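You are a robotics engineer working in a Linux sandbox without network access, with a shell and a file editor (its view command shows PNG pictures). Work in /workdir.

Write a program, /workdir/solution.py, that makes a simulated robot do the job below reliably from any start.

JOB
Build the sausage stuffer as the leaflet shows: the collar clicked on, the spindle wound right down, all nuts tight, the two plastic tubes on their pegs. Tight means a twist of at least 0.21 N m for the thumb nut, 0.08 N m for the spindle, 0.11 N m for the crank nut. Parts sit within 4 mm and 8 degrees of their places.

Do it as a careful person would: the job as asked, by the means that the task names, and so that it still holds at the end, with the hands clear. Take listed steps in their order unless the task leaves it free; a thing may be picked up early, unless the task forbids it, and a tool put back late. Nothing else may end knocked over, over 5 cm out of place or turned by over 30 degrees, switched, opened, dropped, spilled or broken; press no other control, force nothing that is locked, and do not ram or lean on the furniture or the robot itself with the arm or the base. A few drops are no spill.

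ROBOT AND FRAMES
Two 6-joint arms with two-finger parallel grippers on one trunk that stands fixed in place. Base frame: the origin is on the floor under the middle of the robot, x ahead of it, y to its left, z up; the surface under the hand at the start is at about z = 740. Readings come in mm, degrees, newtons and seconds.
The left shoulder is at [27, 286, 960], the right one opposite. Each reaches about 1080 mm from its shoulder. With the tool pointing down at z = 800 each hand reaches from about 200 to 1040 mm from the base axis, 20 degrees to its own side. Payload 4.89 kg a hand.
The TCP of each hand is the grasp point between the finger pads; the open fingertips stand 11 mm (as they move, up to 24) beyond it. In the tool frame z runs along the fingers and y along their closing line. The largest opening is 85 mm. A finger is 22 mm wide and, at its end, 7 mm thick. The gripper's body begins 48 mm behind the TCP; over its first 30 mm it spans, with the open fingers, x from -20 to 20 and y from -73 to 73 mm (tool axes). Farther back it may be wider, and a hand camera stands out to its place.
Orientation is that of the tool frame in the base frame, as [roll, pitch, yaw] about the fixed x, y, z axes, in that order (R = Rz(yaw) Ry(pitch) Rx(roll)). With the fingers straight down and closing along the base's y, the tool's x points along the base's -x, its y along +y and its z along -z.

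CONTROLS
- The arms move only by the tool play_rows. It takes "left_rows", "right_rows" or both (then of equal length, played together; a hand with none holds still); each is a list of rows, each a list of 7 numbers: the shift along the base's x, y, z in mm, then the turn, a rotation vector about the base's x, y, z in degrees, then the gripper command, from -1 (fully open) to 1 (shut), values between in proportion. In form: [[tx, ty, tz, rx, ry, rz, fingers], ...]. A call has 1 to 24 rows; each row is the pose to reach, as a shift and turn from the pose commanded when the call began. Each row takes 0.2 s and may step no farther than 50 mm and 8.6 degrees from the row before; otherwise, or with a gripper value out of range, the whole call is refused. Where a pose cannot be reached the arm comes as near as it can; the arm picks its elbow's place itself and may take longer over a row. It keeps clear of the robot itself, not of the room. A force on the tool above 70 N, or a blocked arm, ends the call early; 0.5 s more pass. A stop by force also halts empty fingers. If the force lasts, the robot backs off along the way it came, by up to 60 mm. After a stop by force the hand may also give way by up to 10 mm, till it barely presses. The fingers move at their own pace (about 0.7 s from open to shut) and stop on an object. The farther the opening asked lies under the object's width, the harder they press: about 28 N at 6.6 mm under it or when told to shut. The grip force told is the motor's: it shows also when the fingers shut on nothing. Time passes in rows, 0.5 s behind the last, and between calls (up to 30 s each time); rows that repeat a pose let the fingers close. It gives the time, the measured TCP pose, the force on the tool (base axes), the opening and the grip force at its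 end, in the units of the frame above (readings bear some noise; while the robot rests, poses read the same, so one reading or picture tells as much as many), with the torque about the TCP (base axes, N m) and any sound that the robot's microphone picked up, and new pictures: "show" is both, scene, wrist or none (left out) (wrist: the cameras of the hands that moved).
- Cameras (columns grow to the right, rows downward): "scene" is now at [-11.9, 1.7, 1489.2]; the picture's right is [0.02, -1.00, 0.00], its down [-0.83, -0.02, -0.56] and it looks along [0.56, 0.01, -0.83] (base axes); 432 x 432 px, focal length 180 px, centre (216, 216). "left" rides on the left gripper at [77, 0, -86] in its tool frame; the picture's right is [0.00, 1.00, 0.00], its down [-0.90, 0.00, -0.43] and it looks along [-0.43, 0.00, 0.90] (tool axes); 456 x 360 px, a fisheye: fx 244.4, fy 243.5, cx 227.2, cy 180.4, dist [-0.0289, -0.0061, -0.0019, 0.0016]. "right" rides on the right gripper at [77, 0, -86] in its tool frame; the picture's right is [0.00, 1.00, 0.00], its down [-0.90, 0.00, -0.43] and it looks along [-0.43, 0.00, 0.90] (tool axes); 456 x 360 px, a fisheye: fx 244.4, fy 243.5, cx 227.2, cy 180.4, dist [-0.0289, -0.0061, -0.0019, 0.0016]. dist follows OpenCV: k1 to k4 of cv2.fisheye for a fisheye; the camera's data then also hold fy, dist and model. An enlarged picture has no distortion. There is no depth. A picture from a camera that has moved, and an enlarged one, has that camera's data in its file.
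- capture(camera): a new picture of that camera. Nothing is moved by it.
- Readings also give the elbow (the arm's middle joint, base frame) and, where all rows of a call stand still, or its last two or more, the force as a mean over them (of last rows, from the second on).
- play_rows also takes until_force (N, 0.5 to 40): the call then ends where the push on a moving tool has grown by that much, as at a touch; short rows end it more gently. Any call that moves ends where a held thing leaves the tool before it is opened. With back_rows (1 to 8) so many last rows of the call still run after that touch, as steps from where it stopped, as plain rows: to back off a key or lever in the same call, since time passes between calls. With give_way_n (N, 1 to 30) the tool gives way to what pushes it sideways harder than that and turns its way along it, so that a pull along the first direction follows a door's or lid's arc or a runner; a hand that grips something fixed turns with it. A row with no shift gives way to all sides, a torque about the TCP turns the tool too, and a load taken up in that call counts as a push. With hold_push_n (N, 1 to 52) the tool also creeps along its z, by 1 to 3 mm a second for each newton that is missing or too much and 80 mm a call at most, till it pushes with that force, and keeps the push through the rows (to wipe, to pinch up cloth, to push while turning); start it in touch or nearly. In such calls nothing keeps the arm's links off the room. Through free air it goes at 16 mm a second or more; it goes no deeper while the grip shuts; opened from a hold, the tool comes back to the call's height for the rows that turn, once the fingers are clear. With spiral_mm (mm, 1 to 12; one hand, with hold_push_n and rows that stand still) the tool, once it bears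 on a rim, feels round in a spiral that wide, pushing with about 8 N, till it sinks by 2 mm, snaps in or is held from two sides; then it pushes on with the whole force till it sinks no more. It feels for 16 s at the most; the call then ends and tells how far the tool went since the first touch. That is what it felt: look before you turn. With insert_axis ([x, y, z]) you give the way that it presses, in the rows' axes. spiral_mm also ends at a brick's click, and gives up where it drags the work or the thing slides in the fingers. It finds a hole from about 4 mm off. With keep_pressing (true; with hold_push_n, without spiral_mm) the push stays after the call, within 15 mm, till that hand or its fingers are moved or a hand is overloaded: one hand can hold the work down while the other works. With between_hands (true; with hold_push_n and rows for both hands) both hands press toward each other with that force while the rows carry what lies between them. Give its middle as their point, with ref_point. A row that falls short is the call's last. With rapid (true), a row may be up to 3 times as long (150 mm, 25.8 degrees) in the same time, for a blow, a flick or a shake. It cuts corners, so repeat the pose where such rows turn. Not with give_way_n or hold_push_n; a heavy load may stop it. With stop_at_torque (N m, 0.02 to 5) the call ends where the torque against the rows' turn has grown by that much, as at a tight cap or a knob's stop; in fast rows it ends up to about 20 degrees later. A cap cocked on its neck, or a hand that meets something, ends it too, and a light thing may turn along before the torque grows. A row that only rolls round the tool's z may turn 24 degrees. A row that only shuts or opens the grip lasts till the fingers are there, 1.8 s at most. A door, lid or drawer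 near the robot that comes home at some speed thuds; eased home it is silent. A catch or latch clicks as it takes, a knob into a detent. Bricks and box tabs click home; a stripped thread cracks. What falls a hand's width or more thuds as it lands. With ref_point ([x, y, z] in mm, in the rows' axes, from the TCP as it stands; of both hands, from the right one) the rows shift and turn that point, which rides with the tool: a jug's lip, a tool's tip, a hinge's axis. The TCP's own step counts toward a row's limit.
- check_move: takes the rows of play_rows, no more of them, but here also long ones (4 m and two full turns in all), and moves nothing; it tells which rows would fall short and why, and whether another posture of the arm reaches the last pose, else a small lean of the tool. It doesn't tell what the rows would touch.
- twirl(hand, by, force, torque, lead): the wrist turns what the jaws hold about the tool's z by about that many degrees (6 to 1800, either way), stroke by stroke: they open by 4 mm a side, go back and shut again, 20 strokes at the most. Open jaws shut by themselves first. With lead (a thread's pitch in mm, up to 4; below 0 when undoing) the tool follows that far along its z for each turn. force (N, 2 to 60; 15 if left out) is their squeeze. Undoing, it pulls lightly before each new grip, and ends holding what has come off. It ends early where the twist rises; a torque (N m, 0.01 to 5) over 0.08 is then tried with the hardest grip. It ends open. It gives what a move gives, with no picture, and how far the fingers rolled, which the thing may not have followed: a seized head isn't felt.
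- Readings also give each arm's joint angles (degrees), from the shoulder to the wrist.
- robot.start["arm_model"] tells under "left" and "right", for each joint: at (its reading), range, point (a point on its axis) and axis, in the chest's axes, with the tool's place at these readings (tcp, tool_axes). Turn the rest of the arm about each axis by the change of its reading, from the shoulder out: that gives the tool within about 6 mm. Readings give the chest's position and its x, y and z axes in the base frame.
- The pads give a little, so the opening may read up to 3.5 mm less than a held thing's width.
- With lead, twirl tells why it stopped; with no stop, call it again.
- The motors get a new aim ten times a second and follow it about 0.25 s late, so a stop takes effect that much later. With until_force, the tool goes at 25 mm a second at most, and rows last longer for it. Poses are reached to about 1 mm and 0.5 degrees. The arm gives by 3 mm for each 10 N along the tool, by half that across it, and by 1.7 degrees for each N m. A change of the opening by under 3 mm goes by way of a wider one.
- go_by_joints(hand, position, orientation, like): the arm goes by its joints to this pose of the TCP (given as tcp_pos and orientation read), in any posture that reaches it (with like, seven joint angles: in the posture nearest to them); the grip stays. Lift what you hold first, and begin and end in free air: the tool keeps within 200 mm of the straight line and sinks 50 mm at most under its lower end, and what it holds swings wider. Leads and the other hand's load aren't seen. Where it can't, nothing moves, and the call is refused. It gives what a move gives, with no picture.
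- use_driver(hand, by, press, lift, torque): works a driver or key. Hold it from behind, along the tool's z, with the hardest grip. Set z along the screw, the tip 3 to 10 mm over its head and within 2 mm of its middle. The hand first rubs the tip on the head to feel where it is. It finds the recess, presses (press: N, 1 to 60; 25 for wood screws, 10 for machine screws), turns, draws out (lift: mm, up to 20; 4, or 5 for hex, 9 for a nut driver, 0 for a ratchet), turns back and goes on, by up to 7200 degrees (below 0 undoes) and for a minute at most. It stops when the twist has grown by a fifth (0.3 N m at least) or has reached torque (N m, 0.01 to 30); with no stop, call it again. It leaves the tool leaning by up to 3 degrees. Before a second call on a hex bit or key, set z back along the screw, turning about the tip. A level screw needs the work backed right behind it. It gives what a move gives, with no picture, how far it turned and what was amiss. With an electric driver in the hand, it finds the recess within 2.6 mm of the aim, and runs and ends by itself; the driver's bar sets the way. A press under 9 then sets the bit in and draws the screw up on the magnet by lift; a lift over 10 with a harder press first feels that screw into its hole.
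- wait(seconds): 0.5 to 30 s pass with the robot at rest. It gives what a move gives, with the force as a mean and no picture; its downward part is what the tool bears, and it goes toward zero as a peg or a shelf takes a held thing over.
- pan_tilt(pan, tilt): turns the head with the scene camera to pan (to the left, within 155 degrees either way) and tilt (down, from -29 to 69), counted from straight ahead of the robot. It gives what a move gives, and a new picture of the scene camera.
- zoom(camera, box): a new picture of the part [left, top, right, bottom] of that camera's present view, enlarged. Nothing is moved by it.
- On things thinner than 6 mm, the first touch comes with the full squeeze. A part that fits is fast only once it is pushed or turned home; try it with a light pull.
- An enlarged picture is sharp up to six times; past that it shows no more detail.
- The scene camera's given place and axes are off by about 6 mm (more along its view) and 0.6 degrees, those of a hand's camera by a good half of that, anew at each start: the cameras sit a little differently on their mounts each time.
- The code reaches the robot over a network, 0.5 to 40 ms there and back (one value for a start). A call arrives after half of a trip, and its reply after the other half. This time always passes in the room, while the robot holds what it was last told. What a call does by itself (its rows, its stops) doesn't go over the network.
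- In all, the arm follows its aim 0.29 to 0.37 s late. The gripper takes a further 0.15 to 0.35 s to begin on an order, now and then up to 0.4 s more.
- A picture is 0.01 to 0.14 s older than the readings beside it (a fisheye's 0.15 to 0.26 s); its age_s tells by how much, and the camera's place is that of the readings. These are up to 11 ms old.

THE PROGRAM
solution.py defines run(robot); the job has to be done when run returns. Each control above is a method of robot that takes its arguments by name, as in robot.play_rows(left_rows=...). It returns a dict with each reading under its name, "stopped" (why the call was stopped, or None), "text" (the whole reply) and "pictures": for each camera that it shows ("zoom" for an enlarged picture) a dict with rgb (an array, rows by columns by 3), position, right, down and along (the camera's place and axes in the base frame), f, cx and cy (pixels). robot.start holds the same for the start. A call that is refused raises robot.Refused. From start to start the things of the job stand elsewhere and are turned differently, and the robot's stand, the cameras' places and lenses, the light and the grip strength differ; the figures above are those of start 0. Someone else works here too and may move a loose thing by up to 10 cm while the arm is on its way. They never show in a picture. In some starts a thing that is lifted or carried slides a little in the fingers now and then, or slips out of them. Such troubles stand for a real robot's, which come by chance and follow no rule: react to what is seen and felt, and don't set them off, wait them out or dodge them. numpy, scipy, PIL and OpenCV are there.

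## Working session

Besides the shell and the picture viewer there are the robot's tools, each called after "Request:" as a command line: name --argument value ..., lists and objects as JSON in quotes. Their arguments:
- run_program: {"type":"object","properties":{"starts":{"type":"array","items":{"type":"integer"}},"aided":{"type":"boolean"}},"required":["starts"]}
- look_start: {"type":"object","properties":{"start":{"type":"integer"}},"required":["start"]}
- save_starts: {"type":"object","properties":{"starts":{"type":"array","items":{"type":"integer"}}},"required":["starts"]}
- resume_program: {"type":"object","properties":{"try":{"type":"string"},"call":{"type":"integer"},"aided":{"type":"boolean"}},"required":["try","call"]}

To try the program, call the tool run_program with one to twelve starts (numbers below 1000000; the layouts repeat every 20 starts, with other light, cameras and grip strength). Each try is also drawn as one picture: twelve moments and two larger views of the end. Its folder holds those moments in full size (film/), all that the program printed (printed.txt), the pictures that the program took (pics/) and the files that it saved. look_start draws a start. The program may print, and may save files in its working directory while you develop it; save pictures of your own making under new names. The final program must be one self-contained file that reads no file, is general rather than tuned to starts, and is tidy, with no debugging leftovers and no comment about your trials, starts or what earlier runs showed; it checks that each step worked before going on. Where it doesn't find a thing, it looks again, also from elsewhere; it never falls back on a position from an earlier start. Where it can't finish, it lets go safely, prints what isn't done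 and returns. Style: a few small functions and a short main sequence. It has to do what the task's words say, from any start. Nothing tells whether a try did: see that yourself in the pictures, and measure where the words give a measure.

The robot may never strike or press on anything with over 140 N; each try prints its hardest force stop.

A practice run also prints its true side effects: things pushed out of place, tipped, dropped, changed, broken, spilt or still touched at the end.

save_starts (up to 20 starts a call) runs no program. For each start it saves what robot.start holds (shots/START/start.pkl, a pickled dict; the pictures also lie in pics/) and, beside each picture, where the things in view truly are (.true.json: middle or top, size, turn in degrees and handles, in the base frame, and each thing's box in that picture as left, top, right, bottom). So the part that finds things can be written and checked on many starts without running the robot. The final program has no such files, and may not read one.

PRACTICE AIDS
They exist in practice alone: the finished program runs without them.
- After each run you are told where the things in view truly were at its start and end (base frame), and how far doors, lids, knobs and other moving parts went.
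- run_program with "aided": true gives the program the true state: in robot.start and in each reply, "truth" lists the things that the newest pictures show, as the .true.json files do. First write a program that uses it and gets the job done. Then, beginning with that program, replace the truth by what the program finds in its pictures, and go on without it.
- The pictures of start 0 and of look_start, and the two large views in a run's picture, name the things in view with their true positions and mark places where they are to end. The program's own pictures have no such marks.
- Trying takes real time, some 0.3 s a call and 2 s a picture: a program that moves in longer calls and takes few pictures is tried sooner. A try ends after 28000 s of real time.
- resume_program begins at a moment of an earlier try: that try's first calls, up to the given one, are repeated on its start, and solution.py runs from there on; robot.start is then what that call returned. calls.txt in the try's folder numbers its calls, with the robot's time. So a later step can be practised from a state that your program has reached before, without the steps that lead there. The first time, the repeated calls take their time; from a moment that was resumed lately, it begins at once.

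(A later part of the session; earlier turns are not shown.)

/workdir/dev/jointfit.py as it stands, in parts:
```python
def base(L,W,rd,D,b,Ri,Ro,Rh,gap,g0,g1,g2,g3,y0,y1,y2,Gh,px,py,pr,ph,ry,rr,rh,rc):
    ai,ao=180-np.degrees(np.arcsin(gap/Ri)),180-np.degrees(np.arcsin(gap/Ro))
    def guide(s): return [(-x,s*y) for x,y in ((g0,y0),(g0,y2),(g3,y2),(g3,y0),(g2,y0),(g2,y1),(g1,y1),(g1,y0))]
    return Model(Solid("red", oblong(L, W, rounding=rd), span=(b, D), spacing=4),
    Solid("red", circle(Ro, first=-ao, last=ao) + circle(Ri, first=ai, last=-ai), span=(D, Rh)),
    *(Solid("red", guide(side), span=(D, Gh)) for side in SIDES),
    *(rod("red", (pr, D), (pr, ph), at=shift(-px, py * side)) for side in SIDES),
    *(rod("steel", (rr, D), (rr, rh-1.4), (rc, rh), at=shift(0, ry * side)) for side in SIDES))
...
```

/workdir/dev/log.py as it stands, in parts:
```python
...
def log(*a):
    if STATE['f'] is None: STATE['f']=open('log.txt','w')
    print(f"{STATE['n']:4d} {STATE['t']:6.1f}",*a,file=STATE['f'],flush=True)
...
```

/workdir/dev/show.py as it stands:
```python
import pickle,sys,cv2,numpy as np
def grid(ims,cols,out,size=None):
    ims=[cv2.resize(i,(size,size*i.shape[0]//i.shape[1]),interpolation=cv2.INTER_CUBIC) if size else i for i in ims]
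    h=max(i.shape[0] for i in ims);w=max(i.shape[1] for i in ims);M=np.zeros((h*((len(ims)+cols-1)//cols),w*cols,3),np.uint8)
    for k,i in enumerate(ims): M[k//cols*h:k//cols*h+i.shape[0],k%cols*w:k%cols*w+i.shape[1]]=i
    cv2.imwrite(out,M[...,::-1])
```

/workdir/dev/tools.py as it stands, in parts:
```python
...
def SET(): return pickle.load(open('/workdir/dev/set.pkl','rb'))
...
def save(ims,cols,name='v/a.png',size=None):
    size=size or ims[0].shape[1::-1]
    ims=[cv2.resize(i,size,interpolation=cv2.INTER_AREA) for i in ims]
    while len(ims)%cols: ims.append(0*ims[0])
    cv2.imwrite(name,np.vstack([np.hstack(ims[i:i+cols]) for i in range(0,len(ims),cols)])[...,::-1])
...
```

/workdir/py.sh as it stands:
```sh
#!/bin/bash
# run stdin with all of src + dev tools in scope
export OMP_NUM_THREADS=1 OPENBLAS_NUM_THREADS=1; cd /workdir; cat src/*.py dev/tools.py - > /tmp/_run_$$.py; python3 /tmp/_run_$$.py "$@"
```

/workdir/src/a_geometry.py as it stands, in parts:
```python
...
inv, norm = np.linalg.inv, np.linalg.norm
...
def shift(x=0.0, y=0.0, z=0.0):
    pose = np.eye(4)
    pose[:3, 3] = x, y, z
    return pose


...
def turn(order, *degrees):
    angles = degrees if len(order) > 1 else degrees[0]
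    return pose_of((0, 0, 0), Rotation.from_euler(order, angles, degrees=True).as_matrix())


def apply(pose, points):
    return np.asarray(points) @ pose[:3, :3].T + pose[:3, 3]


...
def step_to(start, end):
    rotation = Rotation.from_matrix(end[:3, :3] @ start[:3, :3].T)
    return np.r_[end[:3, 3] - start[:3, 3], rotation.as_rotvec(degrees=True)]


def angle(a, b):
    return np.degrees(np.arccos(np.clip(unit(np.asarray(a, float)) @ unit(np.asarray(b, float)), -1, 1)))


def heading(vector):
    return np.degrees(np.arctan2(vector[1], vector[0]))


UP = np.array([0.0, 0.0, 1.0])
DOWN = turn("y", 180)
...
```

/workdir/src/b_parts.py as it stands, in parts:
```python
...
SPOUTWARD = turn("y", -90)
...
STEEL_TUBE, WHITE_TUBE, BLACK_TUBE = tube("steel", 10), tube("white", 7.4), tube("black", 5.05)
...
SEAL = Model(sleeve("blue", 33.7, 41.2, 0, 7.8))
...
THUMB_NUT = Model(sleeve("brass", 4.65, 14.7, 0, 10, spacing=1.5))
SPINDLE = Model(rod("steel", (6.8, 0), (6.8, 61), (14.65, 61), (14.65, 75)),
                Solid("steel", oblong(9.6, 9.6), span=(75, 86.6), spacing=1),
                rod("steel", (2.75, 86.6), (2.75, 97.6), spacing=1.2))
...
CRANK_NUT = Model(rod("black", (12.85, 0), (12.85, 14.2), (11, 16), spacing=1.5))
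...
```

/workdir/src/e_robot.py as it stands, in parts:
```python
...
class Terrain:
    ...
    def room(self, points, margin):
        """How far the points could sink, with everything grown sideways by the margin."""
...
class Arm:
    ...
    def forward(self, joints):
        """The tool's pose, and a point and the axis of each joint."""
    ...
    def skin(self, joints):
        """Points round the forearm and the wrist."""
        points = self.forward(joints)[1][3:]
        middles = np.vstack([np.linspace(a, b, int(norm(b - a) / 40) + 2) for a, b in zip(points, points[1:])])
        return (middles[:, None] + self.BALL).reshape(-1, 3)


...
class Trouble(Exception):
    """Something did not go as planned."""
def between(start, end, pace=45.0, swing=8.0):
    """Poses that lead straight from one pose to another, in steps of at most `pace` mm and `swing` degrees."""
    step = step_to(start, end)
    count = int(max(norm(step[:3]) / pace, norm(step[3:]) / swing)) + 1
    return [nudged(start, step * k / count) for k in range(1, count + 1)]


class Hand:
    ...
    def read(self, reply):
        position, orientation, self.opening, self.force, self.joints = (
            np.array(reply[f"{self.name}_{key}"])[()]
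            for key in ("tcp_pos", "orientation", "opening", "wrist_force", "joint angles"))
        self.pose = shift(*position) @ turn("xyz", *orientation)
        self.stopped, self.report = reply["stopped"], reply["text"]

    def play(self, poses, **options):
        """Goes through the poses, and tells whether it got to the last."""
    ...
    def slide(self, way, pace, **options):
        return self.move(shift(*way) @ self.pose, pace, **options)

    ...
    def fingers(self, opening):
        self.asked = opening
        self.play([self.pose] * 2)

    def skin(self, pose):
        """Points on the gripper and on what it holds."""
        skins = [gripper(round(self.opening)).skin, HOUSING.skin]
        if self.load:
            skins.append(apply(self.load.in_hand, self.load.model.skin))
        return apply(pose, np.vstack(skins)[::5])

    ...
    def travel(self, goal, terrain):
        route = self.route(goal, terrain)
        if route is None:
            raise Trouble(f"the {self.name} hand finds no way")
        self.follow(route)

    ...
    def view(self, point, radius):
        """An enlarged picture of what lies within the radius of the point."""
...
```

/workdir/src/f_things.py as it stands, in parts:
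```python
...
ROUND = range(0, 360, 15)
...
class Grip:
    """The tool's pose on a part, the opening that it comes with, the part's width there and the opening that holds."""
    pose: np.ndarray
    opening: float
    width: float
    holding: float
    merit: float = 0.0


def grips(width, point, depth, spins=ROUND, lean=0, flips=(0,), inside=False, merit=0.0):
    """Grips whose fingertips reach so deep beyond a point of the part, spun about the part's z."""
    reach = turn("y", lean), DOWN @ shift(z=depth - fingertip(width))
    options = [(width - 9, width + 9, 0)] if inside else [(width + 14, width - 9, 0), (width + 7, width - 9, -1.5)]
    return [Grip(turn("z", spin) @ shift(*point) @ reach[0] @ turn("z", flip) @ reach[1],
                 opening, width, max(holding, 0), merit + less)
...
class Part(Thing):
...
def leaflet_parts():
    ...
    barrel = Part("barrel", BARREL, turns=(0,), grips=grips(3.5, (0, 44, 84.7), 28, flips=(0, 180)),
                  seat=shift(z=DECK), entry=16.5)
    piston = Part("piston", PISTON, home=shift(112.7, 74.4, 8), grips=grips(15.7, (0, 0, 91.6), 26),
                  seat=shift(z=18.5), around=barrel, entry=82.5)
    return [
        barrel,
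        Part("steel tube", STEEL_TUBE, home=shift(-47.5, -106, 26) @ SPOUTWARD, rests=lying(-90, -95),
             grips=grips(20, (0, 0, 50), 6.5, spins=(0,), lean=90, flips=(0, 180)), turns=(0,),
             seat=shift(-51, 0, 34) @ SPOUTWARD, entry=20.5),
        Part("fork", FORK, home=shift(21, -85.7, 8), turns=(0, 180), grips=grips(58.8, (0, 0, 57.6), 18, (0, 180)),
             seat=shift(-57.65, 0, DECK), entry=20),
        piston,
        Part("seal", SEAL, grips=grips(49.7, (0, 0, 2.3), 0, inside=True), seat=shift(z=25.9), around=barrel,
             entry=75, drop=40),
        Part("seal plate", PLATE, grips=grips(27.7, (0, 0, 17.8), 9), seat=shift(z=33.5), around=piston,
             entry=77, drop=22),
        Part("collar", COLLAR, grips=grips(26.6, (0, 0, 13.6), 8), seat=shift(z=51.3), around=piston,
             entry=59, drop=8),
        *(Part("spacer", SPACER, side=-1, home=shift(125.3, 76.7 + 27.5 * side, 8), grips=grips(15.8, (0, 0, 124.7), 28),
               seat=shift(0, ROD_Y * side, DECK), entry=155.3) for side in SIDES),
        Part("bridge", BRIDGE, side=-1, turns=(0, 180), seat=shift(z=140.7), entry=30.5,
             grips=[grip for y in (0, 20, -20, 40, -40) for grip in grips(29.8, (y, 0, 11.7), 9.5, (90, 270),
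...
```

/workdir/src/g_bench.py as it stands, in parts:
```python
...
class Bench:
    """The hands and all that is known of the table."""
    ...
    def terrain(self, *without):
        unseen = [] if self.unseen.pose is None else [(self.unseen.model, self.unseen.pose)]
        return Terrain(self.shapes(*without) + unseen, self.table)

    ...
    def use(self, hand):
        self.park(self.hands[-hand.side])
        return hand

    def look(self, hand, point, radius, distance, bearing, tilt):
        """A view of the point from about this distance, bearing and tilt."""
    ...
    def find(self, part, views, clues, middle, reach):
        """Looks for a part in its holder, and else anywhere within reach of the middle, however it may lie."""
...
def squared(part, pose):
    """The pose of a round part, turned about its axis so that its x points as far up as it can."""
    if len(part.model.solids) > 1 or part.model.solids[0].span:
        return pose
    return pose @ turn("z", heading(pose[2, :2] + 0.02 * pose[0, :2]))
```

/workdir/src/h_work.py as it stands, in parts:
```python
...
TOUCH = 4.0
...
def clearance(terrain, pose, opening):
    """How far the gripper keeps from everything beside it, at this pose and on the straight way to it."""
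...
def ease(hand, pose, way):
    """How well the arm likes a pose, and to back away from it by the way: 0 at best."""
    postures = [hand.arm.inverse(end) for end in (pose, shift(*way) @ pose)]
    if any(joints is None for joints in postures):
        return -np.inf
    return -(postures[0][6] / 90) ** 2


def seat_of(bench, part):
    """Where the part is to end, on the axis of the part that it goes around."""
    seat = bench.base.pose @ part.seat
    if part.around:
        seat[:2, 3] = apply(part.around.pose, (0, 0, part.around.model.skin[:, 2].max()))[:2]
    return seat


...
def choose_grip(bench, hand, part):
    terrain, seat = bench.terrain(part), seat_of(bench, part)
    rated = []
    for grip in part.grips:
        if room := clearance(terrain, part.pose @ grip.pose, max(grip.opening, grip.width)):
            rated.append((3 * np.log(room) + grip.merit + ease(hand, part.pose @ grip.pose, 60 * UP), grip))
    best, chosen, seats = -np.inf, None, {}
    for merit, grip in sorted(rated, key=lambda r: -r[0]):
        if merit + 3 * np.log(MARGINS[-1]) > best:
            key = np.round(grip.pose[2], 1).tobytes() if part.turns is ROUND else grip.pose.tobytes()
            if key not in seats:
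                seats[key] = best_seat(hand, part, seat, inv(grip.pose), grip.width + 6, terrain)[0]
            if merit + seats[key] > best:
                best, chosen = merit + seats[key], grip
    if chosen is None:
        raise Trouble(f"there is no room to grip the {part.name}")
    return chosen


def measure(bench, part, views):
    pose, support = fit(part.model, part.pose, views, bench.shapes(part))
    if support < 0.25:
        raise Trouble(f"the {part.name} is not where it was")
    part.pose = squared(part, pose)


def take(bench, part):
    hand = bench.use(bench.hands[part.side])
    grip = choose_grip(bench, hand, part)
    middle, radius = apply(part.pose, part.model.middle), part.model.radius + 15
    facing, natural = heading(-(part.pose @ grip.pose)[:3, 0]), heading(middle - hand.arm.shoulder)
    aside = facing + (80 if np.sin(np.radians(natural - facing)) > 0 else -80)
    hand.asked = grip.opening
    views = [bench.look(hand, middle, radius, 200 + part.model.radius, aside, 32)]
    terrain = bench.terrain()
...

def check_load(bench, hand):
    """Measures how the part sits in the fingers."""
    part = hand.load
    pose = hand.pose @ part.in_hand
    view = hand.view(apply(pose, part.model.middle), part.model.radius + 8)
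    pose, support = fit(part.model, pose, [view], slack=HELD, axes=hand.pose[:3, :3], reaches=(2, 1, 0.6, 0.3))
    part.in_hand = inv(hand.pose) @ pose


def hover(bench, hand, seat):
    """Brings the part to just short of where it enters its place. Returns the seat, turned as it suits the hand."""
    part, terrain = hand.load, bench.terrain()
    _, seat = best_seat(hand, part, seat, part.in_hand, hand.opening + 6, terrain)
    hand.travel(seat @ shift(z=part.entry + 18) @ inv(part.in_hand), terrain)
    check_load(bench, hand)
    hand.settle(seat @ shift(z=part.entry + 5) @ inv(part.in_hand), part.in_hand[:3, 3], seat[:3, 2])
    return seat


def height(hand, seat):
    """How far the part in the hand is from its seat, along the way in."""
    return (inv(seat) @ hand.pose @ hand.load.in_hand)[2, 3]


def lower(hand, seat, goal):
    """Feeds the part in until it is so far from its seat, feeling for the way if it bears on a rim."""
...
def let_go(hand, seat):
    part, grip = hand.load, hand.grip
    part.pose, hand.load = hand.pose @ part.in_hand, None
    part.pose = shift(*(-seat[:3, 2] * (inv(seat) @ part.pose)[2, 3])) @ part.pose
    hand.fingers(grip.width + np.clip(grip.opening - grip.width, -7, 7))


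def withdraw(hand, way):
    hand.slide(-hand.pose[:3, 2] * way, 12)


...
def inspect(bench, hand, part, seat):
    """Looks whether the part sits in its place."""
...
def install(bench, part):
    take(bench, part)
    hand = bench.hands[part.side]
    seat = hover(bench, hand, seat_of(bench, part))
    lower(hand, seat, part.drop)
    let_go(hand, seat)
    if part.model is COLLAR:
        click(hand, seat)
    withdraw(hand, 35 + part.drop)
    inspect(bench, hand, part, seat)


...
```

View /workdir/runs/017_start2/film.png

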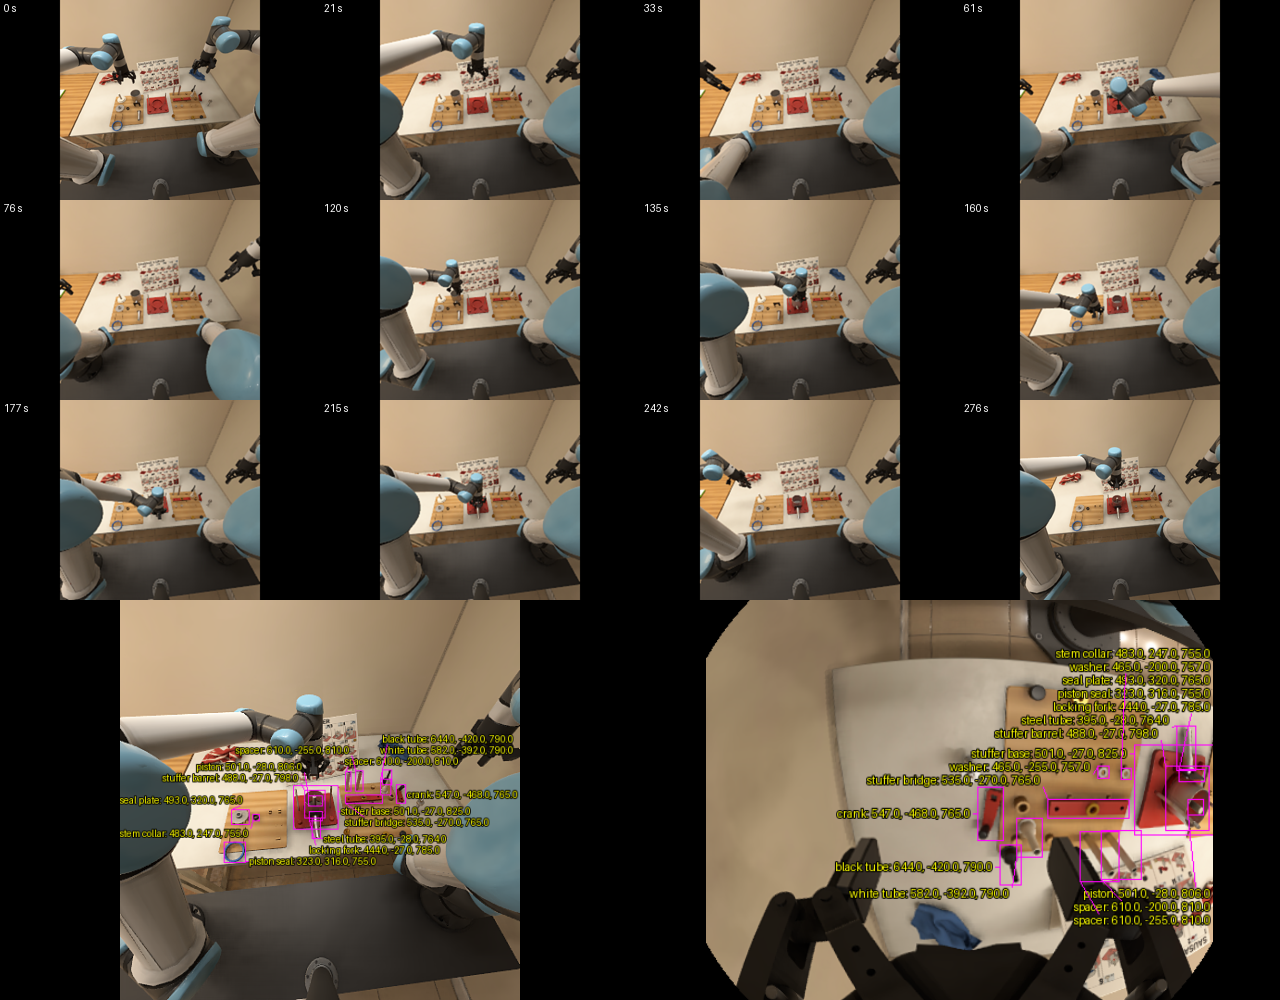

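```bash
cd /workdir && cat dev/t_parts.py; cat dev/par.sh; ./py.sh <<'EOF'
d=pickle.load(open('dev/found0.pkl','rb')); print(type(d), list(d)[:3]); 
k=list(d)[0]; print(type(d[k]), list(d[k])[:30] if hasattr(d[k],'__iter__') else '')
s=SET()[2]; print(s.keys(), s['left'].keys())
EOF
```

```text
I=np.eye(4)
def lying(a): return turn('y',a)
SPEC={'left':[('stuffer barrel',Model(BARREL.solids[0]),[[I]]),('piston',PISTON,[[I]]),('piston seal',SEAL,[[I]]),('seal plate',PLATE,[[I]]),('steel tube',STEEL_TUBE,[spins(lying(90))]),('locking fork',FORK,[spins(I,15,180)]),('stem collar',COLLAR,[[I]])],
'right':[('stuffer bridge',BRIDGE,[spins(I,6,180)]),('crank',CRANK,[spins(I),spins(turn('x',90))+spins(turn('x',-90))]),('spacer',SPACER,[[I]]),('spacer',SPACER,[[I]]),('black tube',BLACK_TUBE,[[I],spins(lying(99))]),('thumb',THUMB_NUT,[[I]]),('thumb',THUMB_NUT,[[I]]),('cranknut',CRANK_NUT,[[I]]),('washer',WASHER,[[I]]),('washer',WASHER,[[I]]),('white tube',WHITE_TUBE,[[I],spins(lying(97))]),('spindle',SPINDLE,[[I]])]}
LEAF=pickle.load(open('dev/leaf.pkl','rb')); F=pickle.load(open('dev/frames.pkl','rb'))
OUT={}; IMS=[]
HOME={'piston':[shift(112.7,74.4,8)],'locking fork':[shift(21,-85.7,8)],'steel tube':[shift(-47.5,-106,26)@SPOUTWARD],'spacer':[shift(125.3,104.2,8),shift(125.3,49.2,8)],'washer':[shift(-19.5,104.2,16),shift(-19.5,49.2,16)]}
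for i in map(int,sys.argv[1:]):
  d=SET()[i]; t0=time.time(); line=[]
  for n,B,off in (('left',LEFT_BOARD,shift(-112.7,-74.4,-8)),('right',RIGHT_BOARD,shift(-125.3,-76.7,-8))):
    vs=sviews(i,n); base=d[n]['base']; bp=F[i][n=='right']@off; z=base[2,3]
    leaf=fit(LEAFLET,LEAF[i],sviews(i,n,'cal'),[(BASE,base)],slack=np.array([30,30,.01,.01,.01,30]),reaches=(15,8,5,3))[0]
    known=[(BASE,base),(LEAFLET,leaf),(B,bp)]
    cl=[Clues(v,white_of(i,n),[(B,bp),(BASE,base)],[(Model(*BASE.solids[1:]),base),(LEAFLET,leaf)]) for v in vs]
    lo,hi=bp[:2,3]-[240,330],bp[:2,3]+[320,330]
    for name,m,rests in SPEC[n]:
        res=[]
        if name in HOME:
            hp=HOME[name][sum(q is m for q,_ in known)]
            res=[(*climb(m,bp@hp,cl,np.array([1,1,1,2,2,2])),0)]; rests=[]
        for k,att in enumerate(rests):
            if res and max(r[0] for r in res)>2.0: break
            res+=[(*climb(m,p,cl),k) for p in scan(m,att,lo,hi,z+np.array([0,8,16]),cl,count=6,grain=5 if len(att)>1 else 3)]
        res.sort(key=lambda r:-r[0]); s,p,k=res[0]
        mid=lambda q:apply(q,m.middle)
        s2=[r[0] for r in res if norm(mid(r[1])-mid(p))>20 or r[2]!=k]; s2=s2[0] if s2 else -9
        if name in('white tube','spindle'): IMS.extend([overlay(vs[1],[(m,r[1])],scale=2,crop=2.2) for r in [res[0]]+[r for r in res if norm(mid(r[1])-mid(p))>20 or r[2]!=k][:1]])
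        p,sup=fit(m,p,vs,known,reaches=(2,1.2,.8))
        if name=='stuffer barrel':
            p=best_turn(Model(BARREL.solids[1]),p,vs,known+[(m,p)],range(0,360,4)); m=BARREL; p,sup=fit(m,p,vs,known,reaches=(2,1.2,.8)); name_yaw=heading(p[:3,0])-90-[t for t in d['truth'] if t['name']==name][0]['yaw']; line.append('%.0f'%name_yaw)
        T=[norm(np.array(t['centre'])+[0,0,z-740]-mid(p)) for t in d['truth'] if t['name']==name]
        e=min(T) if T else -1
        line.append(f"{name.split()[-1][:4] if 'tube' not in name else name[:4]}{'*'*k} {s:.2f}/{s2:.2f}"+(f' ERR{e:.0f}' if e>4 else ''))
        known.append((m,p))
        for c in cl: c.explain([(m,p)])
    OUT[i,n]=known[1:]
    OUT[i,n]=[p for _,p in known[1:]]
  print(i,'|'.join(line),'%.0fs'%(time.time()-t0),flush=True)
pickle.dump(OUT,open(f'dev/found{sys.argv[1]}.pkl','wb'))
save(IMS,4,f'v/p{sys.argv[1]}.png',size=(200,200))
#!/bin/bash
# par.sh script "args1" "args2"
cd /workdir; (./py.sh $2 < $1 > /tmp/o1 2>&1 & ./py.sh $3 < $1 > /tmp/o2 2>&1; wait); cat /tmp/o1 /tmp/o2
<class 'dict'> [(0, 'left'), (0, 'right'), (1, 'left')]
<class 'list'> [array([[  0.99,   0.12,   0.  , 640.18],
       [ -0.12,   0.99,   0.  , -29.59],
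       [ -0.  ,  -0.  ,   1.  , 741.  ],
       [  0.  ,   0.  ,   0.  ,   1.  ]]), array([[  1.  ,  -0.02,   0.  , 430.65],
       [  0.02,   1.  ,   0.  , 238.49],
       [  0.  ,   0.  ,   1.  , 739.84],
       [  0.  ,   0.  ,   0.  ,   1.  ]]), array([[  1.  ,  -0.04,   0.01, 544.41],
       [  0.04,   1.  ,  -0.02, 166.02],
       [ -0.01,   0.02,   1.  , 746.74],
       [  0.  ,   0.  ,   0.  ,   1.  ]]), array([[  0.99,   0.13,  -0.01, 541.52],
       [ -0.13,   0.99,  -0.  , 315.45],
       [  0.01,   0.  ,   1.  , 748.36],
       [  0.  ,   0.  ,   0.  ,   1.  ]]), array([[  0.98,  -0.13,  -0.13, 303.89],
       [  0.13,   0.99,   0.01, 348.02],
       [  0.13,  -0.03,   0.99, 752.31],
       [  0.  ,   0.  ,   0.  ,   1.  ]]), array([[  0.96,  -0.29,   0.02, 425.67],
       [  0.29,   0.96,   0.01, 297.82],
       [ -0.02,  -0.  ,   1.  , 755.85],
       [  0.  ,   0.  ,   0.  ,   1.  ]]), array([[  0.01,  -0.02,  -1.  , 385.22],
       [ -0.04,   1.  ,  -0.02, 132.01],
       [  1.  ,   0.04,   0.01, 766.02],
       [  0.  ,   0.  ,   0.  ,   1.  ]]), array([[  1.  ,  -0.03,  -0.  , 453.62],
       [  0.03,   1.  ,  -0.  , 153.13],
       [  0.  ,   0.  ,   1.  , 747.31],
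       [  0.  ,   0.  ,   0.  ,   1.  ]]), array([[  1.  ,  -0.07,   0.01, 294.82],
       [  0.07,   1.  ,   0.02, 248.74],
       [ -0.01,  -0.02,   1.  , 747.6 ],
       [  0.  ,   0.  ,   0.  ,   1.  ]])]
dict_keys(['scene', 'truth', 'start', 'left', 'right']) dict_keys(['base', 'error', 'cal', 'survey'])
```

```bash
cd /workdir && cat >> dev/tools.py <<'EOF'
FOUND_ORDER={'left':[None,None,0,3,4,5,1,2,6],'right':[None,None,9,15,7,8,18,12,13,16,10,11,17,14]}
class FakeRobot:
    def __init__(s,st): s.start=st
@functools.cache
def FOUND(): return {**pickle.load(open('/workdir/dev/found0.pkl','rb')),**pickle.load(open('/workdir/dev/found10.pkl','rb'))}
def layout(i):
    d=SET()[i]; b=Bench(FakeRobot(d['start'])); b.unseen.pose=None
    b.base.pose=d['left']['base']; b.table=b.base.pose[2,3]
    for n,s in (('left',1),('right',-1)):
        L=FOUND()[i,n]; dz=shift(z=b.table-d[n]['base'][2,3]); b.leaflet.pose=dz@L[0]; b.boards[s].pose=dz@L[1]
        for k,p in zip(FOUND_ORDER[n][2:],L[2:]): b.parts[k].pose=squared(b.parts[k],dz@p)
    return b
EOF
./py.sh <<'EOF'
s=SET()[2]['start']; print(s.keys()); print(s['pictures']['left'].keys() if 'pictures' in s else None)
ims=[]
for i in range(20):
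    try: b=layout(i)
    except Exception as e: print(i,repr(e)); break
    t=b.terrain(); h=t.heights.astype(float)/10
    h=cv2.dilate(h,np.ones((4,4)))
    x,y=b.base.pose[:2,3].astype(int)
    c=h[x-290:x+260,1100+y-560:1100+y+520][::-1,::-1]
    im=cv2.applyColorMap((255*np.clip(c/170,0,1)**.5).astype(np.uint8),cv2.COLORMAP_TURBO)[...,::-1].copy()
    cv2.putText(im,f'{i} {x},{y}',(5,40),0,1.3,(255,255,255),2); ims.append(im)
save(ims,4,size=(480,245))
EOF
```

```text
dict_keys(['stopped', 'text', 't', 'left_tcp_pos', 'left_orientation', 'left_wrist_force', 'left_torque', 'left_opening', 'left_grip_force', 'left_joint angles', 'left_elbow', 'right_tcp_pos', 'right_orientation', 'right_wrist_force', 'right_torque', 'right_opening', 'right_grip_force', 'right_joint angles', 'right_elbow', 'chest position', 'chest axes', 'head pan, tilt', 'truth', 'pictures', 'arm_model'])
dict_keys(['position', 'right', 'down', 'along', 'f', 'cx', 'cy', 'fy', 'dist', 'model', 'age_s', 'rgb'])
```

View /workdir/v/a.png

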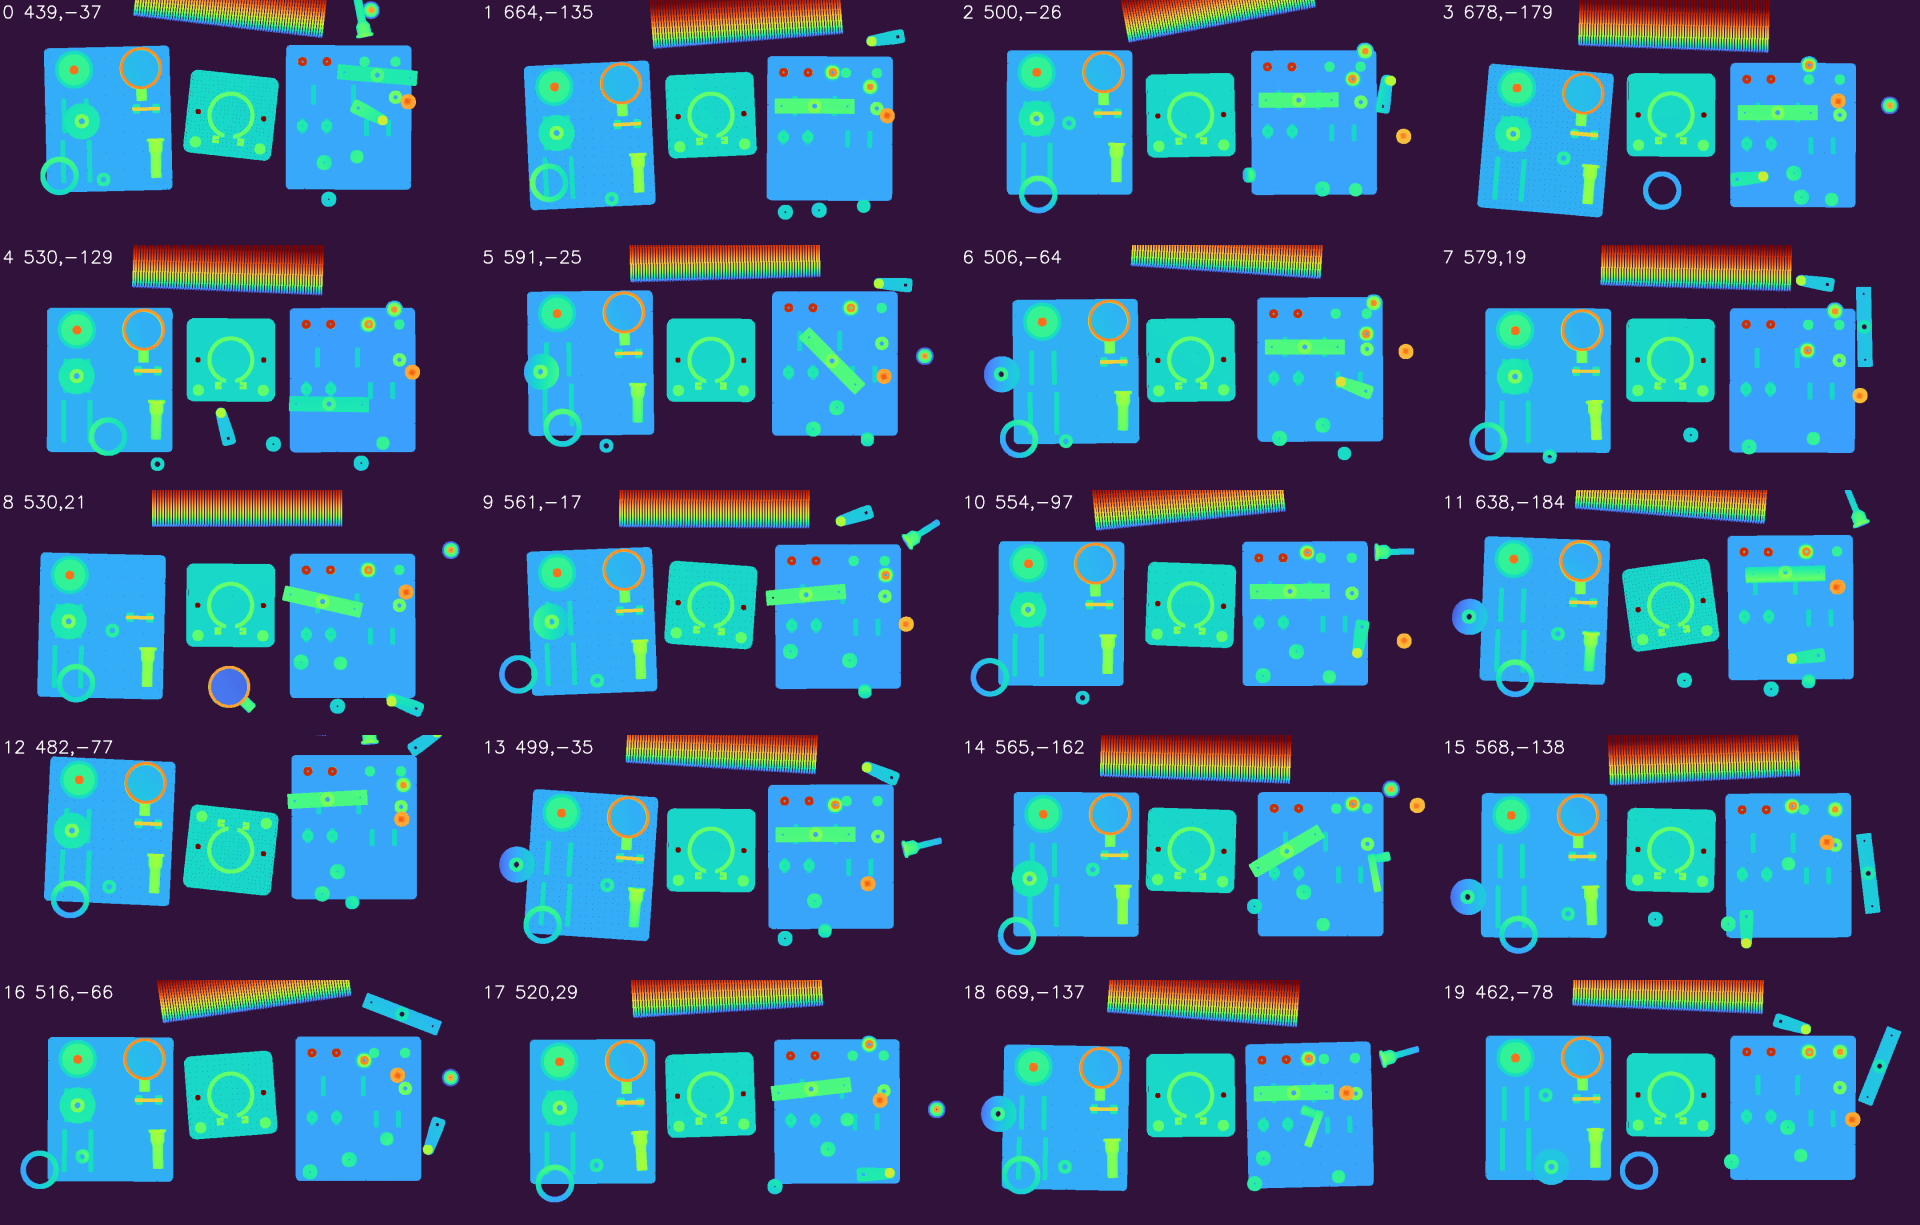

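```bash
cd /workdir && python3 - <<'EOF'
import re
p='src/h_work.py'; s=open(p).read()
old=s[s.index('def take(bench, part):'):s.index('def check_load')]
new='''def views_of(bench, hand, middle, radius, tilt=32):
    """Two close views of a place, from either side."""
    natural = heading(middle - hand.arm.shoulder)
    asides = (45, -45) if hand.joints[6] * hand.side > 0 else (-45, 45)
    return [bench.look(hand, middle, radius + 15, 200 + radius, natural + aside, tilt) for aside in asides]


def take(bench, part):
    hand = bench.use(bench.hands[part.side])
    middle, radius = apply(part.pose, part.model.middle), part.model.radius
    hand.asked = max(part.grips[0].opening, 40)
    views = views_of(bench, hand, middle, radius)
    measure(bench, part, views)
    grip, terrain = choose_grip(bench, hand, part), bench.terrain()
    hand.asked, before = grip.opening, part.pose @ grip.pose
    for back in range(35, 200, 10):
        if terrain.room(hand.skin(before @ shift(z=-back)), 5) > 8:
            break
    hand.travel(before @ shift(z=-back), terrain)
    views.append(hand.view(middle, radius + 15))
    measure(bench, part, views)
    goal = part.pose @ grip.pose
    if part.turns is ROUND or part.model is STEEL_TUBE:
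        goal = min((part.pose @ turn("z", a) @ grip.pose for a in range(0, 360, 3)),
                   key=lambda pose: norm(step_to(pose, before)[3:]))
    if not hand.play([*between(hand.pose, goal @ shift(z=-back)), *between(goal @ shift(z=-back), goal, 5)],
                     until_force=TOUCH):
        raise Trouble(f"the fingers met something on the way to the {part.name}")
    hand.fingers(grip.holding)
    if not -5 < hand.opening - grip.width < 4:
        raise Trouble(f"the fingers missed the {part.name}")
    offset = step_to(hand.pose, goal)[:3] @ hand.pose[:3, :3]
    part.in_hand = shift(offset[0], 0, offset[2]) @ inv(goal) @ part.pose
    hand.load, hand.grip, part.pose = part, grip, None
    hand.slide(40 * UP, 10)


'''
s=s.replace(old,new)
s=s.replace('''    lower(hand, seat, part.drop)
''','''    lower(hand, seat, part.drop)
    if part.model is STEEL_TUBE:
        hand.play([hand.pose] * 8, hold_push_n=10, insert_axis=(-seat[:3, 2]).tolist())
''')
open(p,'w').write(s)
p='src/f_things.py'; s=open(p).read()
s=s.replace('''        Part("seal", SEAL, grips=grips(49.7, (0, 0, 2.3), 0, inside=True), seat=shift(z=25.9), around=barrel,
             entry=75, drop=40),''','''        Part("seal", SEAL, seat=shift(z=25.9), around=barrel, entry=75, drop=40,
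             grips=[grip for depth in (6, 5, 4, 3) for grip in grips(49.7, (0, 0, 7.8), depth, inside=True,
                                                                      merit=2 * depth)]),''')
s=s.replace('seat=shift(-51, 0, 34) @ SPOUTWARD, entry=20.5','seat=shift(-49.5, 0, 34) @ SPOUTWARD, entry=22')
open(p,'w').write(s)
EOF
cat > dev/x1.py <<'EOF'
_plain=install
def stroke(hand,deg,**o):
    n=int(abs(deg)/20)+1
    return hand.play([hand.pose@turn('z',deg*k/n) for k in range(1,n+1)],**o)
def tw(hand,**kw):
    hand.read(hand.robot.twirl(hand=hand.name,**kw)); log('   torque',hand.report[hand.report.find(hand.name+'_torque'):][:50].split('\n')[0],'roll',hand.joints[6])
def install(bench,part):
  try:
    if part.model not in (THUMB_NUT,SPINDLE,CRANK_NUT): return _plain(bench,part)
    take(bench,part); hand=bench.hands[part.side]
    seat=hover(bench,hand,seat_of(bench,part))
    hand.slide(-UP*14,1.5,until_force=4); log('touch at height',height(hand,seat),'roll',hand.joints[6])
    stroke(hand,-150-hand.joints[6] if abs(hand.joints[6]+150)<400 else 0,hold_push_n=3); log('back: height',height(hand,seat),'roll',hand.joints[6])
    for k in range(3):
        stroke(hand,100,hold_push_n=3,stop_at_torque=.05); log('height',height(hand,seat),'roll',hand.joints[6])
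    for k in range(8):
        tw(hand,by=720,force=15,lead=2,torque={THUMB_NUT:.3,SPINDLE:.15,CRANK_NUT:.15}[part.model]); log('height',height(hand,seat))
        if 'twist' in hand.report or 'tight' in hand.report or hand.stopped: break
    let_go(hand,seat); withdraw(hand,35); inspect(bench,hand,part,seat)
  except Trouble as e:
    log('FAILED',e); hand=bench.hands[part.side]
    if hand.load: raise
    hand.slide(60*UP,10)
EOF
./py.sh <<'EOF'
for i in range(20):
    b=layout(i); out=[]
    for part in b.parts:
        hand=b.hands[part.side]; t=time.time()
        try:
            g=choose_grip(b,hand,part); c=clearance(b.terrain(part),part.pose@g.pose,max(g.opening,g.width)); out.append(f'{c}')
        except Trouble: out.append('NO:'+part.name)
        part.pose=b.base.pose@part.seat
    print(i,' '.join(out),flush=True)
EOF
```

```text
0 12 12 12 12 NO:seal 12 NO:collar 12 12 8 8 12 12 NO:thumb nut 12 12 12 NO:white tube 12
1 12 12 12 12 NO:seal 12 12 12 12 12 12 12 12 12 12 12 12 12 12
2 12 12 12 12 NO:seal 12 12 12 12 12 12 12 NO:thumb nut NO:thumb nut 12 NO:crank NO:crank nut 12 12
3 12 12 12 12 NO:seal 12 12 12 12 12 12 12 12 12 12 12 12 12 12
4 12 NO:steel tube 12 12 NO:seal 12 12 12 12 12 12 12 NO:thumb nut 12 12 12 NO:crank nut 12 12
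5 12 12 12 12 NO:seal 12 12 12 12 8 12 12 12 12 12 5 NO:crank nut 12 12
6 12 12 12 12 NO:seal 12 12 12 12 12 12 12 12 NO:thumb nut 12 12 NO:crank nut 12 12
7 12 12 12 12 NO:seal 12 NO:collar 12 12 NO:bridge 12 12 12 12 12 2 12 12 12
8 12 12 12 12 NO:seal 12 12 12 12 12 12 12 12 12 12 NO:crank 12 12 12
9 12 12 12 12 NO:seal 12 12 12 12 12 12 12 12 12 12 12 NO:crank nut 12 NO:black tube
10 12 12 12 12 NO:seal 12 12 12 12 12 12 12 12 12 12 5 12 12 NO:black tube
11 12 12 12 12 NO:seal 12 12 12 12 NO:bridge 12 12 12 12 12 12 NO:crank nut 12 NO:black tube
12 12 12 12 12 NO:seal 12 12 12 12 12 12 12 12 12 12 1 NO:crank nut NO:white tube 12
13 12 12 12 12 NO:seal 12 12 12 12 12 12 12 12 12 12 NO:crank NO:crank nut 12 NO:black tube
14 12 12 12 12 NO:seal 12 12 12 12 8 12 12 12 12 12 NO:crank 12 12 12
15 12 12 12 12 NO:seal 12 12 12 12 8 12 8 12 12 12 12 12 12 12
16 12 12 12 12 NO:seal 12 NO:collar 12 12 12 12 12 12 12 12 8 12 12 12
17 12 12 12 12 NO:seal 12 12 12 12 12 12 12 12 12 12 12 12 12 12
18 12 12 12 12 NO:seal 12 12 12 12 8 12 8 12 12 12 NO:crank 12 12 NO:black tube
19 12 12 12 12 NO:seal 12 12 12 12 12 12 8 12 NO:thumb nut 12 5 NO:crank nut 12 12
```

```bash
cd /workdir && python3 - <<'EOF'
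p='src/h_work.py'; s=open(p).read()
s=s.replace("inv(grip.pose), grip.width + 6, terrain)","inv(grip.pose), grip.widest, terrain)")
s=s.replace("part.in_hand, hand.opening + 6, terrain)","part.in_hand, hand.grip.widest, terrain)")
open(p,'w').write(s)
p='src/f_things.py'; s=open(p).read()
s=s.replace('''    merit: float = 0.0

''','''    merit: float = 0.0

    @property
    def widest(self):
        """The largest opening while it lets go."""
        return self.width + np.clip(self.opening - self.width, 0, 7)

''',1)
open(p,'w').write(s)
EOF
./py.sh <<'EOF'
for i in range(20):
    b=layout(i); out=[]
    for k,part in enumerate(b.parts):
        hand=b.hands[part.side]; t=time.time()
        if k in (1,4,6,9,12,13,15,16):
          try:
            g=choose_grip(b,hand,part); c=clearance(b.terrain(part),part.pose@g.pose,max(g.opening,g.width))
            if k==4: out.append(f'seal c{c} d{g.merit/2} t{angle(part.pose[:3,2],UP):.0f}')
          except Trouble:
            T=b.terrain(part); cs=[clearance(T,part.pose@g.pose,max(g.opening,g.width)) for g in part.grips]; es=[ease(hand,part.pose@g.pose,60*UP) for g in part.grips[::4]]
            out.append(f'NO:{part.name}(t{angle(part.pose[:3,2],UP):.0f} z{apply(part.pose,part.model.skin)[:,2].min()-b.table:.1f} c{max(cs)} e{max(es):.1f})')
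        part.pose=b.base.pose@part.seat
    print(i,' '.join(out),flush=True)
EOF
```

```text
0 NO:seal(t8 z8.2 c12 e-inf) NO:collar(t1 z8.7 c12 e-inf) NO:thumb nut(t7 z3.3 c12 e-inf)
1 seal c12 d6.0 t9
2 NO:seal(t16 z-0.1 c12 e-inf) NO:thumb nut(t8 z10.1 c12 e-inf) NO:thumb nut(t50 z-0.8 c0 e-0.0) NO:crank(t16 z-0.2 c0 e-0.1) NO:crank nut(t2 z8.2 c12 e-inf)
3 seal c12 d6.0 t1
4 NO:steel tube(t95 z10.9 c12 e-0.1) seal c12 d6.0 t7 NO:thumb nut(t7 z2.8 c12 e-inf) NO:crank nut(t2 z8.2 c12 e-inf)
5 seal c12 d6.0 t12 NO:crank nut(t21 z1.1 c12 e-inf)
6 NO:seal(t14 z-0.8 c12 e-inf) NO:thumb nut(t8 z10.7 c12 e-inf) NO:crank nut(t4 z0.0 c12 e-inf)
7 seal c8 d6.0 t14 NO:collar(t27 z0.1 c12 e-inf) NO:bridge(t1 z-0.5 c0 e-inf)
8 NO:seal(t8 z7.2 c12 e-inf) NO:crank(t11 z0.6 c12 e-inf)
9 seal c12 d6.0 t8 NO:crank nut(t29 z0.5 c12 e-inf)
10 seal c12 d6.0 t8
11 seal c12 d6.0 t15 NO:bridge(t24 z8.3 c0 e-1.2) NO:crank nut(t26 z0.5 c12 e-inf)
12 NO:seal(t17 z-0.3 c12 e-inf) NO:crank nut(t17 z0.7 c12 e-inf)
13 NO:seal(t11 z3.4 c12 e-inf) NO:crank(t3 z-0.6 c0 e-0.8) NO:crank nut(t23 z0.5 c12 e-inf)
14 NO:seal(t14 z-0.3 c12 e-inf) NO:crank(t89 z5.4 c0 e-0.9)
15 seal c12 d6.0 t14
16 NO:seal(t8 z0.3 c12 e-inf) NO:collar(t21 z7.7 c8 e-inf)
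17 NO:seal(t15 z-0.3 c12 e-inf)
18 seal c12 d6.0 t9 NO:crank(t88 z6.0 c0 e-0.9)
19 seal c12 d6.0 t1 NO:thumb nut(t8 z10.8 c12 e-inf) NO:crank nut(t5 z8.1 c12 e-inf)
```

```bash
cd /workdir && ./py.sh <<'EOF'
b=layout(2); a=b.hands[1].arm
print(a.limits.T, a.rest); print(a.points); print(a.axes)
def raw(self,pose):
    joints=self.rest.copy()
    for _ in range(25):
        tool,points,axes=self.forward(joints); error=step_to(tool,pose)
        if norm(error)<.2: return joints
        J=np.hstack([np.radians(np.cross(axes,tool[:3,3]-points)),axes]).T
        step=np.linalg.lstsq(J,error,rcond=None)[0]; joints+=step*min(1,25/np.abs(step[:6]).max())
for x in (250,300,350,400,450):
    for y in (150,300,450): print(x,y,raw(a,shift(x,y,770)@DOWN))
EOF
```

```text
[[-170.  -95.    0.    2.  -66. -170. -175.]
 [ 170.  112.    0.  164.  273.  170.  175.]] [ 18.75  13.37   0.    98.52 111.89  89.99  18.75]
[[  60.1  420.   959.9]
 [  15.8  289.3  959.9]
 [  15.8  289.3  959.9]
 [ 150.9  381.8 1373.4]
 [ 495.4  264.9 1227.2]
 [ 454.6  144.6 1227.2]
 [ 549.2  112.5 1127.2]]
[[ 0.    0.   -1.  ]
 [ 0.32  0.95  0.  ]
 [ 0.    0.    0.  ]
 [ 0.32  0.95  0.  ]
 [-0.32 -0.95  0.  ]
 [ 0.95 -0.32 -0.  ]
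 [ 0.    0.    1.  ]]
250 150 [ 30.94   8.94   0.   150.81 159.75  90.    30.94]
250 300 [ -4.31  -6.64   0.   167.35 160.71  90.    -4.31]
250 450 [-53.15 -19.46   0.   172.21 152.75  90.   -53.15]
300 150 [ 26.61  12.04   0.   145.97 158.01  90.    26.61]
300 300 [ -3.38   1.48   0.   160.47 161.95  90.    -3.38]
300 450 [-40.78  -2.89   0.   164.64 161.76  90.   -40.78]
350 150 [ 23.2   15.35   0.   140.5  155.85  90.    23.2 ]
350 300 [ -2.79   7.2    0.   153.37 160.57  90.    -2.79]
350 450 [-33.27   4.54  -0.   156.83 161.37  90.   -33.27]
400 150 [ 20.49  18.79   0.   134.52 153.31  90.    20.49]
400 300 [ -2.37  11.97  -0.   146.08 158.05  90.    -2.37]
400 450 [-28.16  10.07   0.   149.07 159.14  90.   -28.16]
450 150 [ 18.3   22.36   0.   128.1  150.47  90.    18.3 ]
450 300 [ -2.06  16.43   0.   138.65 155.08  90.    -2.06]
450 450 [-24.43  14.88   0.   141.3  156.18  90.   -24.43]
```

```bash
cd /workdir && ./py.sh <<'EOF'
for i in range(20):
    d=SET()[i]; t=[t for t in d['truth'] if t['name']=='stuffer base'][0]
    print(i,step_to(d['left']['base'],d['right']['base']),d['left']['base'][:3,3]-np.r_[t['centre'][:2],740],d['left']['error'][6].round(2),d['right']['error'][6].round(2))
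EOF
```

```text
0 [-0.44 -0.14 -0.36  0.   -0.    0.11] [ 0.36  1.26 -1.36] -0.01 -0.02
1 [-0.45 -0.01 -0.53 -0.01 -0.02 -0.03] [ 0.46  1.34 -0.89] 0.04 0.13
2 [ 0.03 -0.43 -0.13 -0.    0.01  0.3 ] [-0.88  0.91 -0.91] 0.03 0.03
3 [ 0.18 -0.23 -0.18  0.01  0.    0.1 ] [-1.06  0.13 -1.12] -0.12 -0.02
4 [-0.2   0.24  0.36 -0.01  0.01  0.24] [ 0.97  0.59 -1.38] -0.09 -0.01
5 [ 0.06 -0.29 -0.16 -0.01  0.01  0.11] [-0.75 -0.6  -1.16] -0.02 -0.06
6 [ 0.61  0.12 -0.41  0.    0.    0.01] [ 0.79 -1.18 -1.11] -0.12 -0.13
7 [ 0.17 -0.2   0.31 -0.01  0.    0.2 ] [-0.78 -0.52 -1.31] -0.01 0.03
8 [-0.24 -0.22 -0.31 -0.    0.01  0.41] [ 0.03  1.18 -1.01] -0.02 -0.1
9 [-0.01  0.42  0.25 -0.01 -0.01  0.34] [ 1.74 -0.49 -1.52] 0.03 0.07
10 [ 0.2   0.04  0.65 -0.01  0.03  0.31] [ 0.9  -1.07 -2.  ] 0.18 -0.13
11 [-0.06 -0.26 -0.25 -0.01  0.01 -0.2 ] [-1.6  -0.05 -1.26] -0.11 -0.14
12 [ 0.33 -0.22  0.22 -0.02  0.   -0.04] [-0.35 -1.15 -1.62] -0.04 -0.17
13 [ 0.54  0.03  0.04 -0.01  0.    0.52] [-0.79 -1.9  -1.86] 0.05 -0.08
14 [ 0.42 -0.34 -0.09 -0.   -0.01  0.31] [-0.97  0.01 -1.53] 0.04 -0.09
15 [-0.17 -0.35 -0.7  -0.02 -0.02  0.5 ] [ 0.04  0.69 -1.05] -0.03 0.03
16 [-0.26  0.43 -0.01 -0.01  0.    0.26] [ 1.72 -0.12 -1.32] -0.01 -0.02
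17 [ 0.41  0.13 -0.25 -0.    0.   -0.11] [-1.08 -1.56 -1.41] -0.06 -0.04
18 [ 0.02 -0.45 -0.3  -0.01 -0.    0.23] [-0.85 -0.11 -1.37] -0.04 0.04
19 [-0.22 -0.43 -0.86 -0.01 -0.01 -0.02] [-0.32  0.59 -0.81] -0.11 -0.13
```

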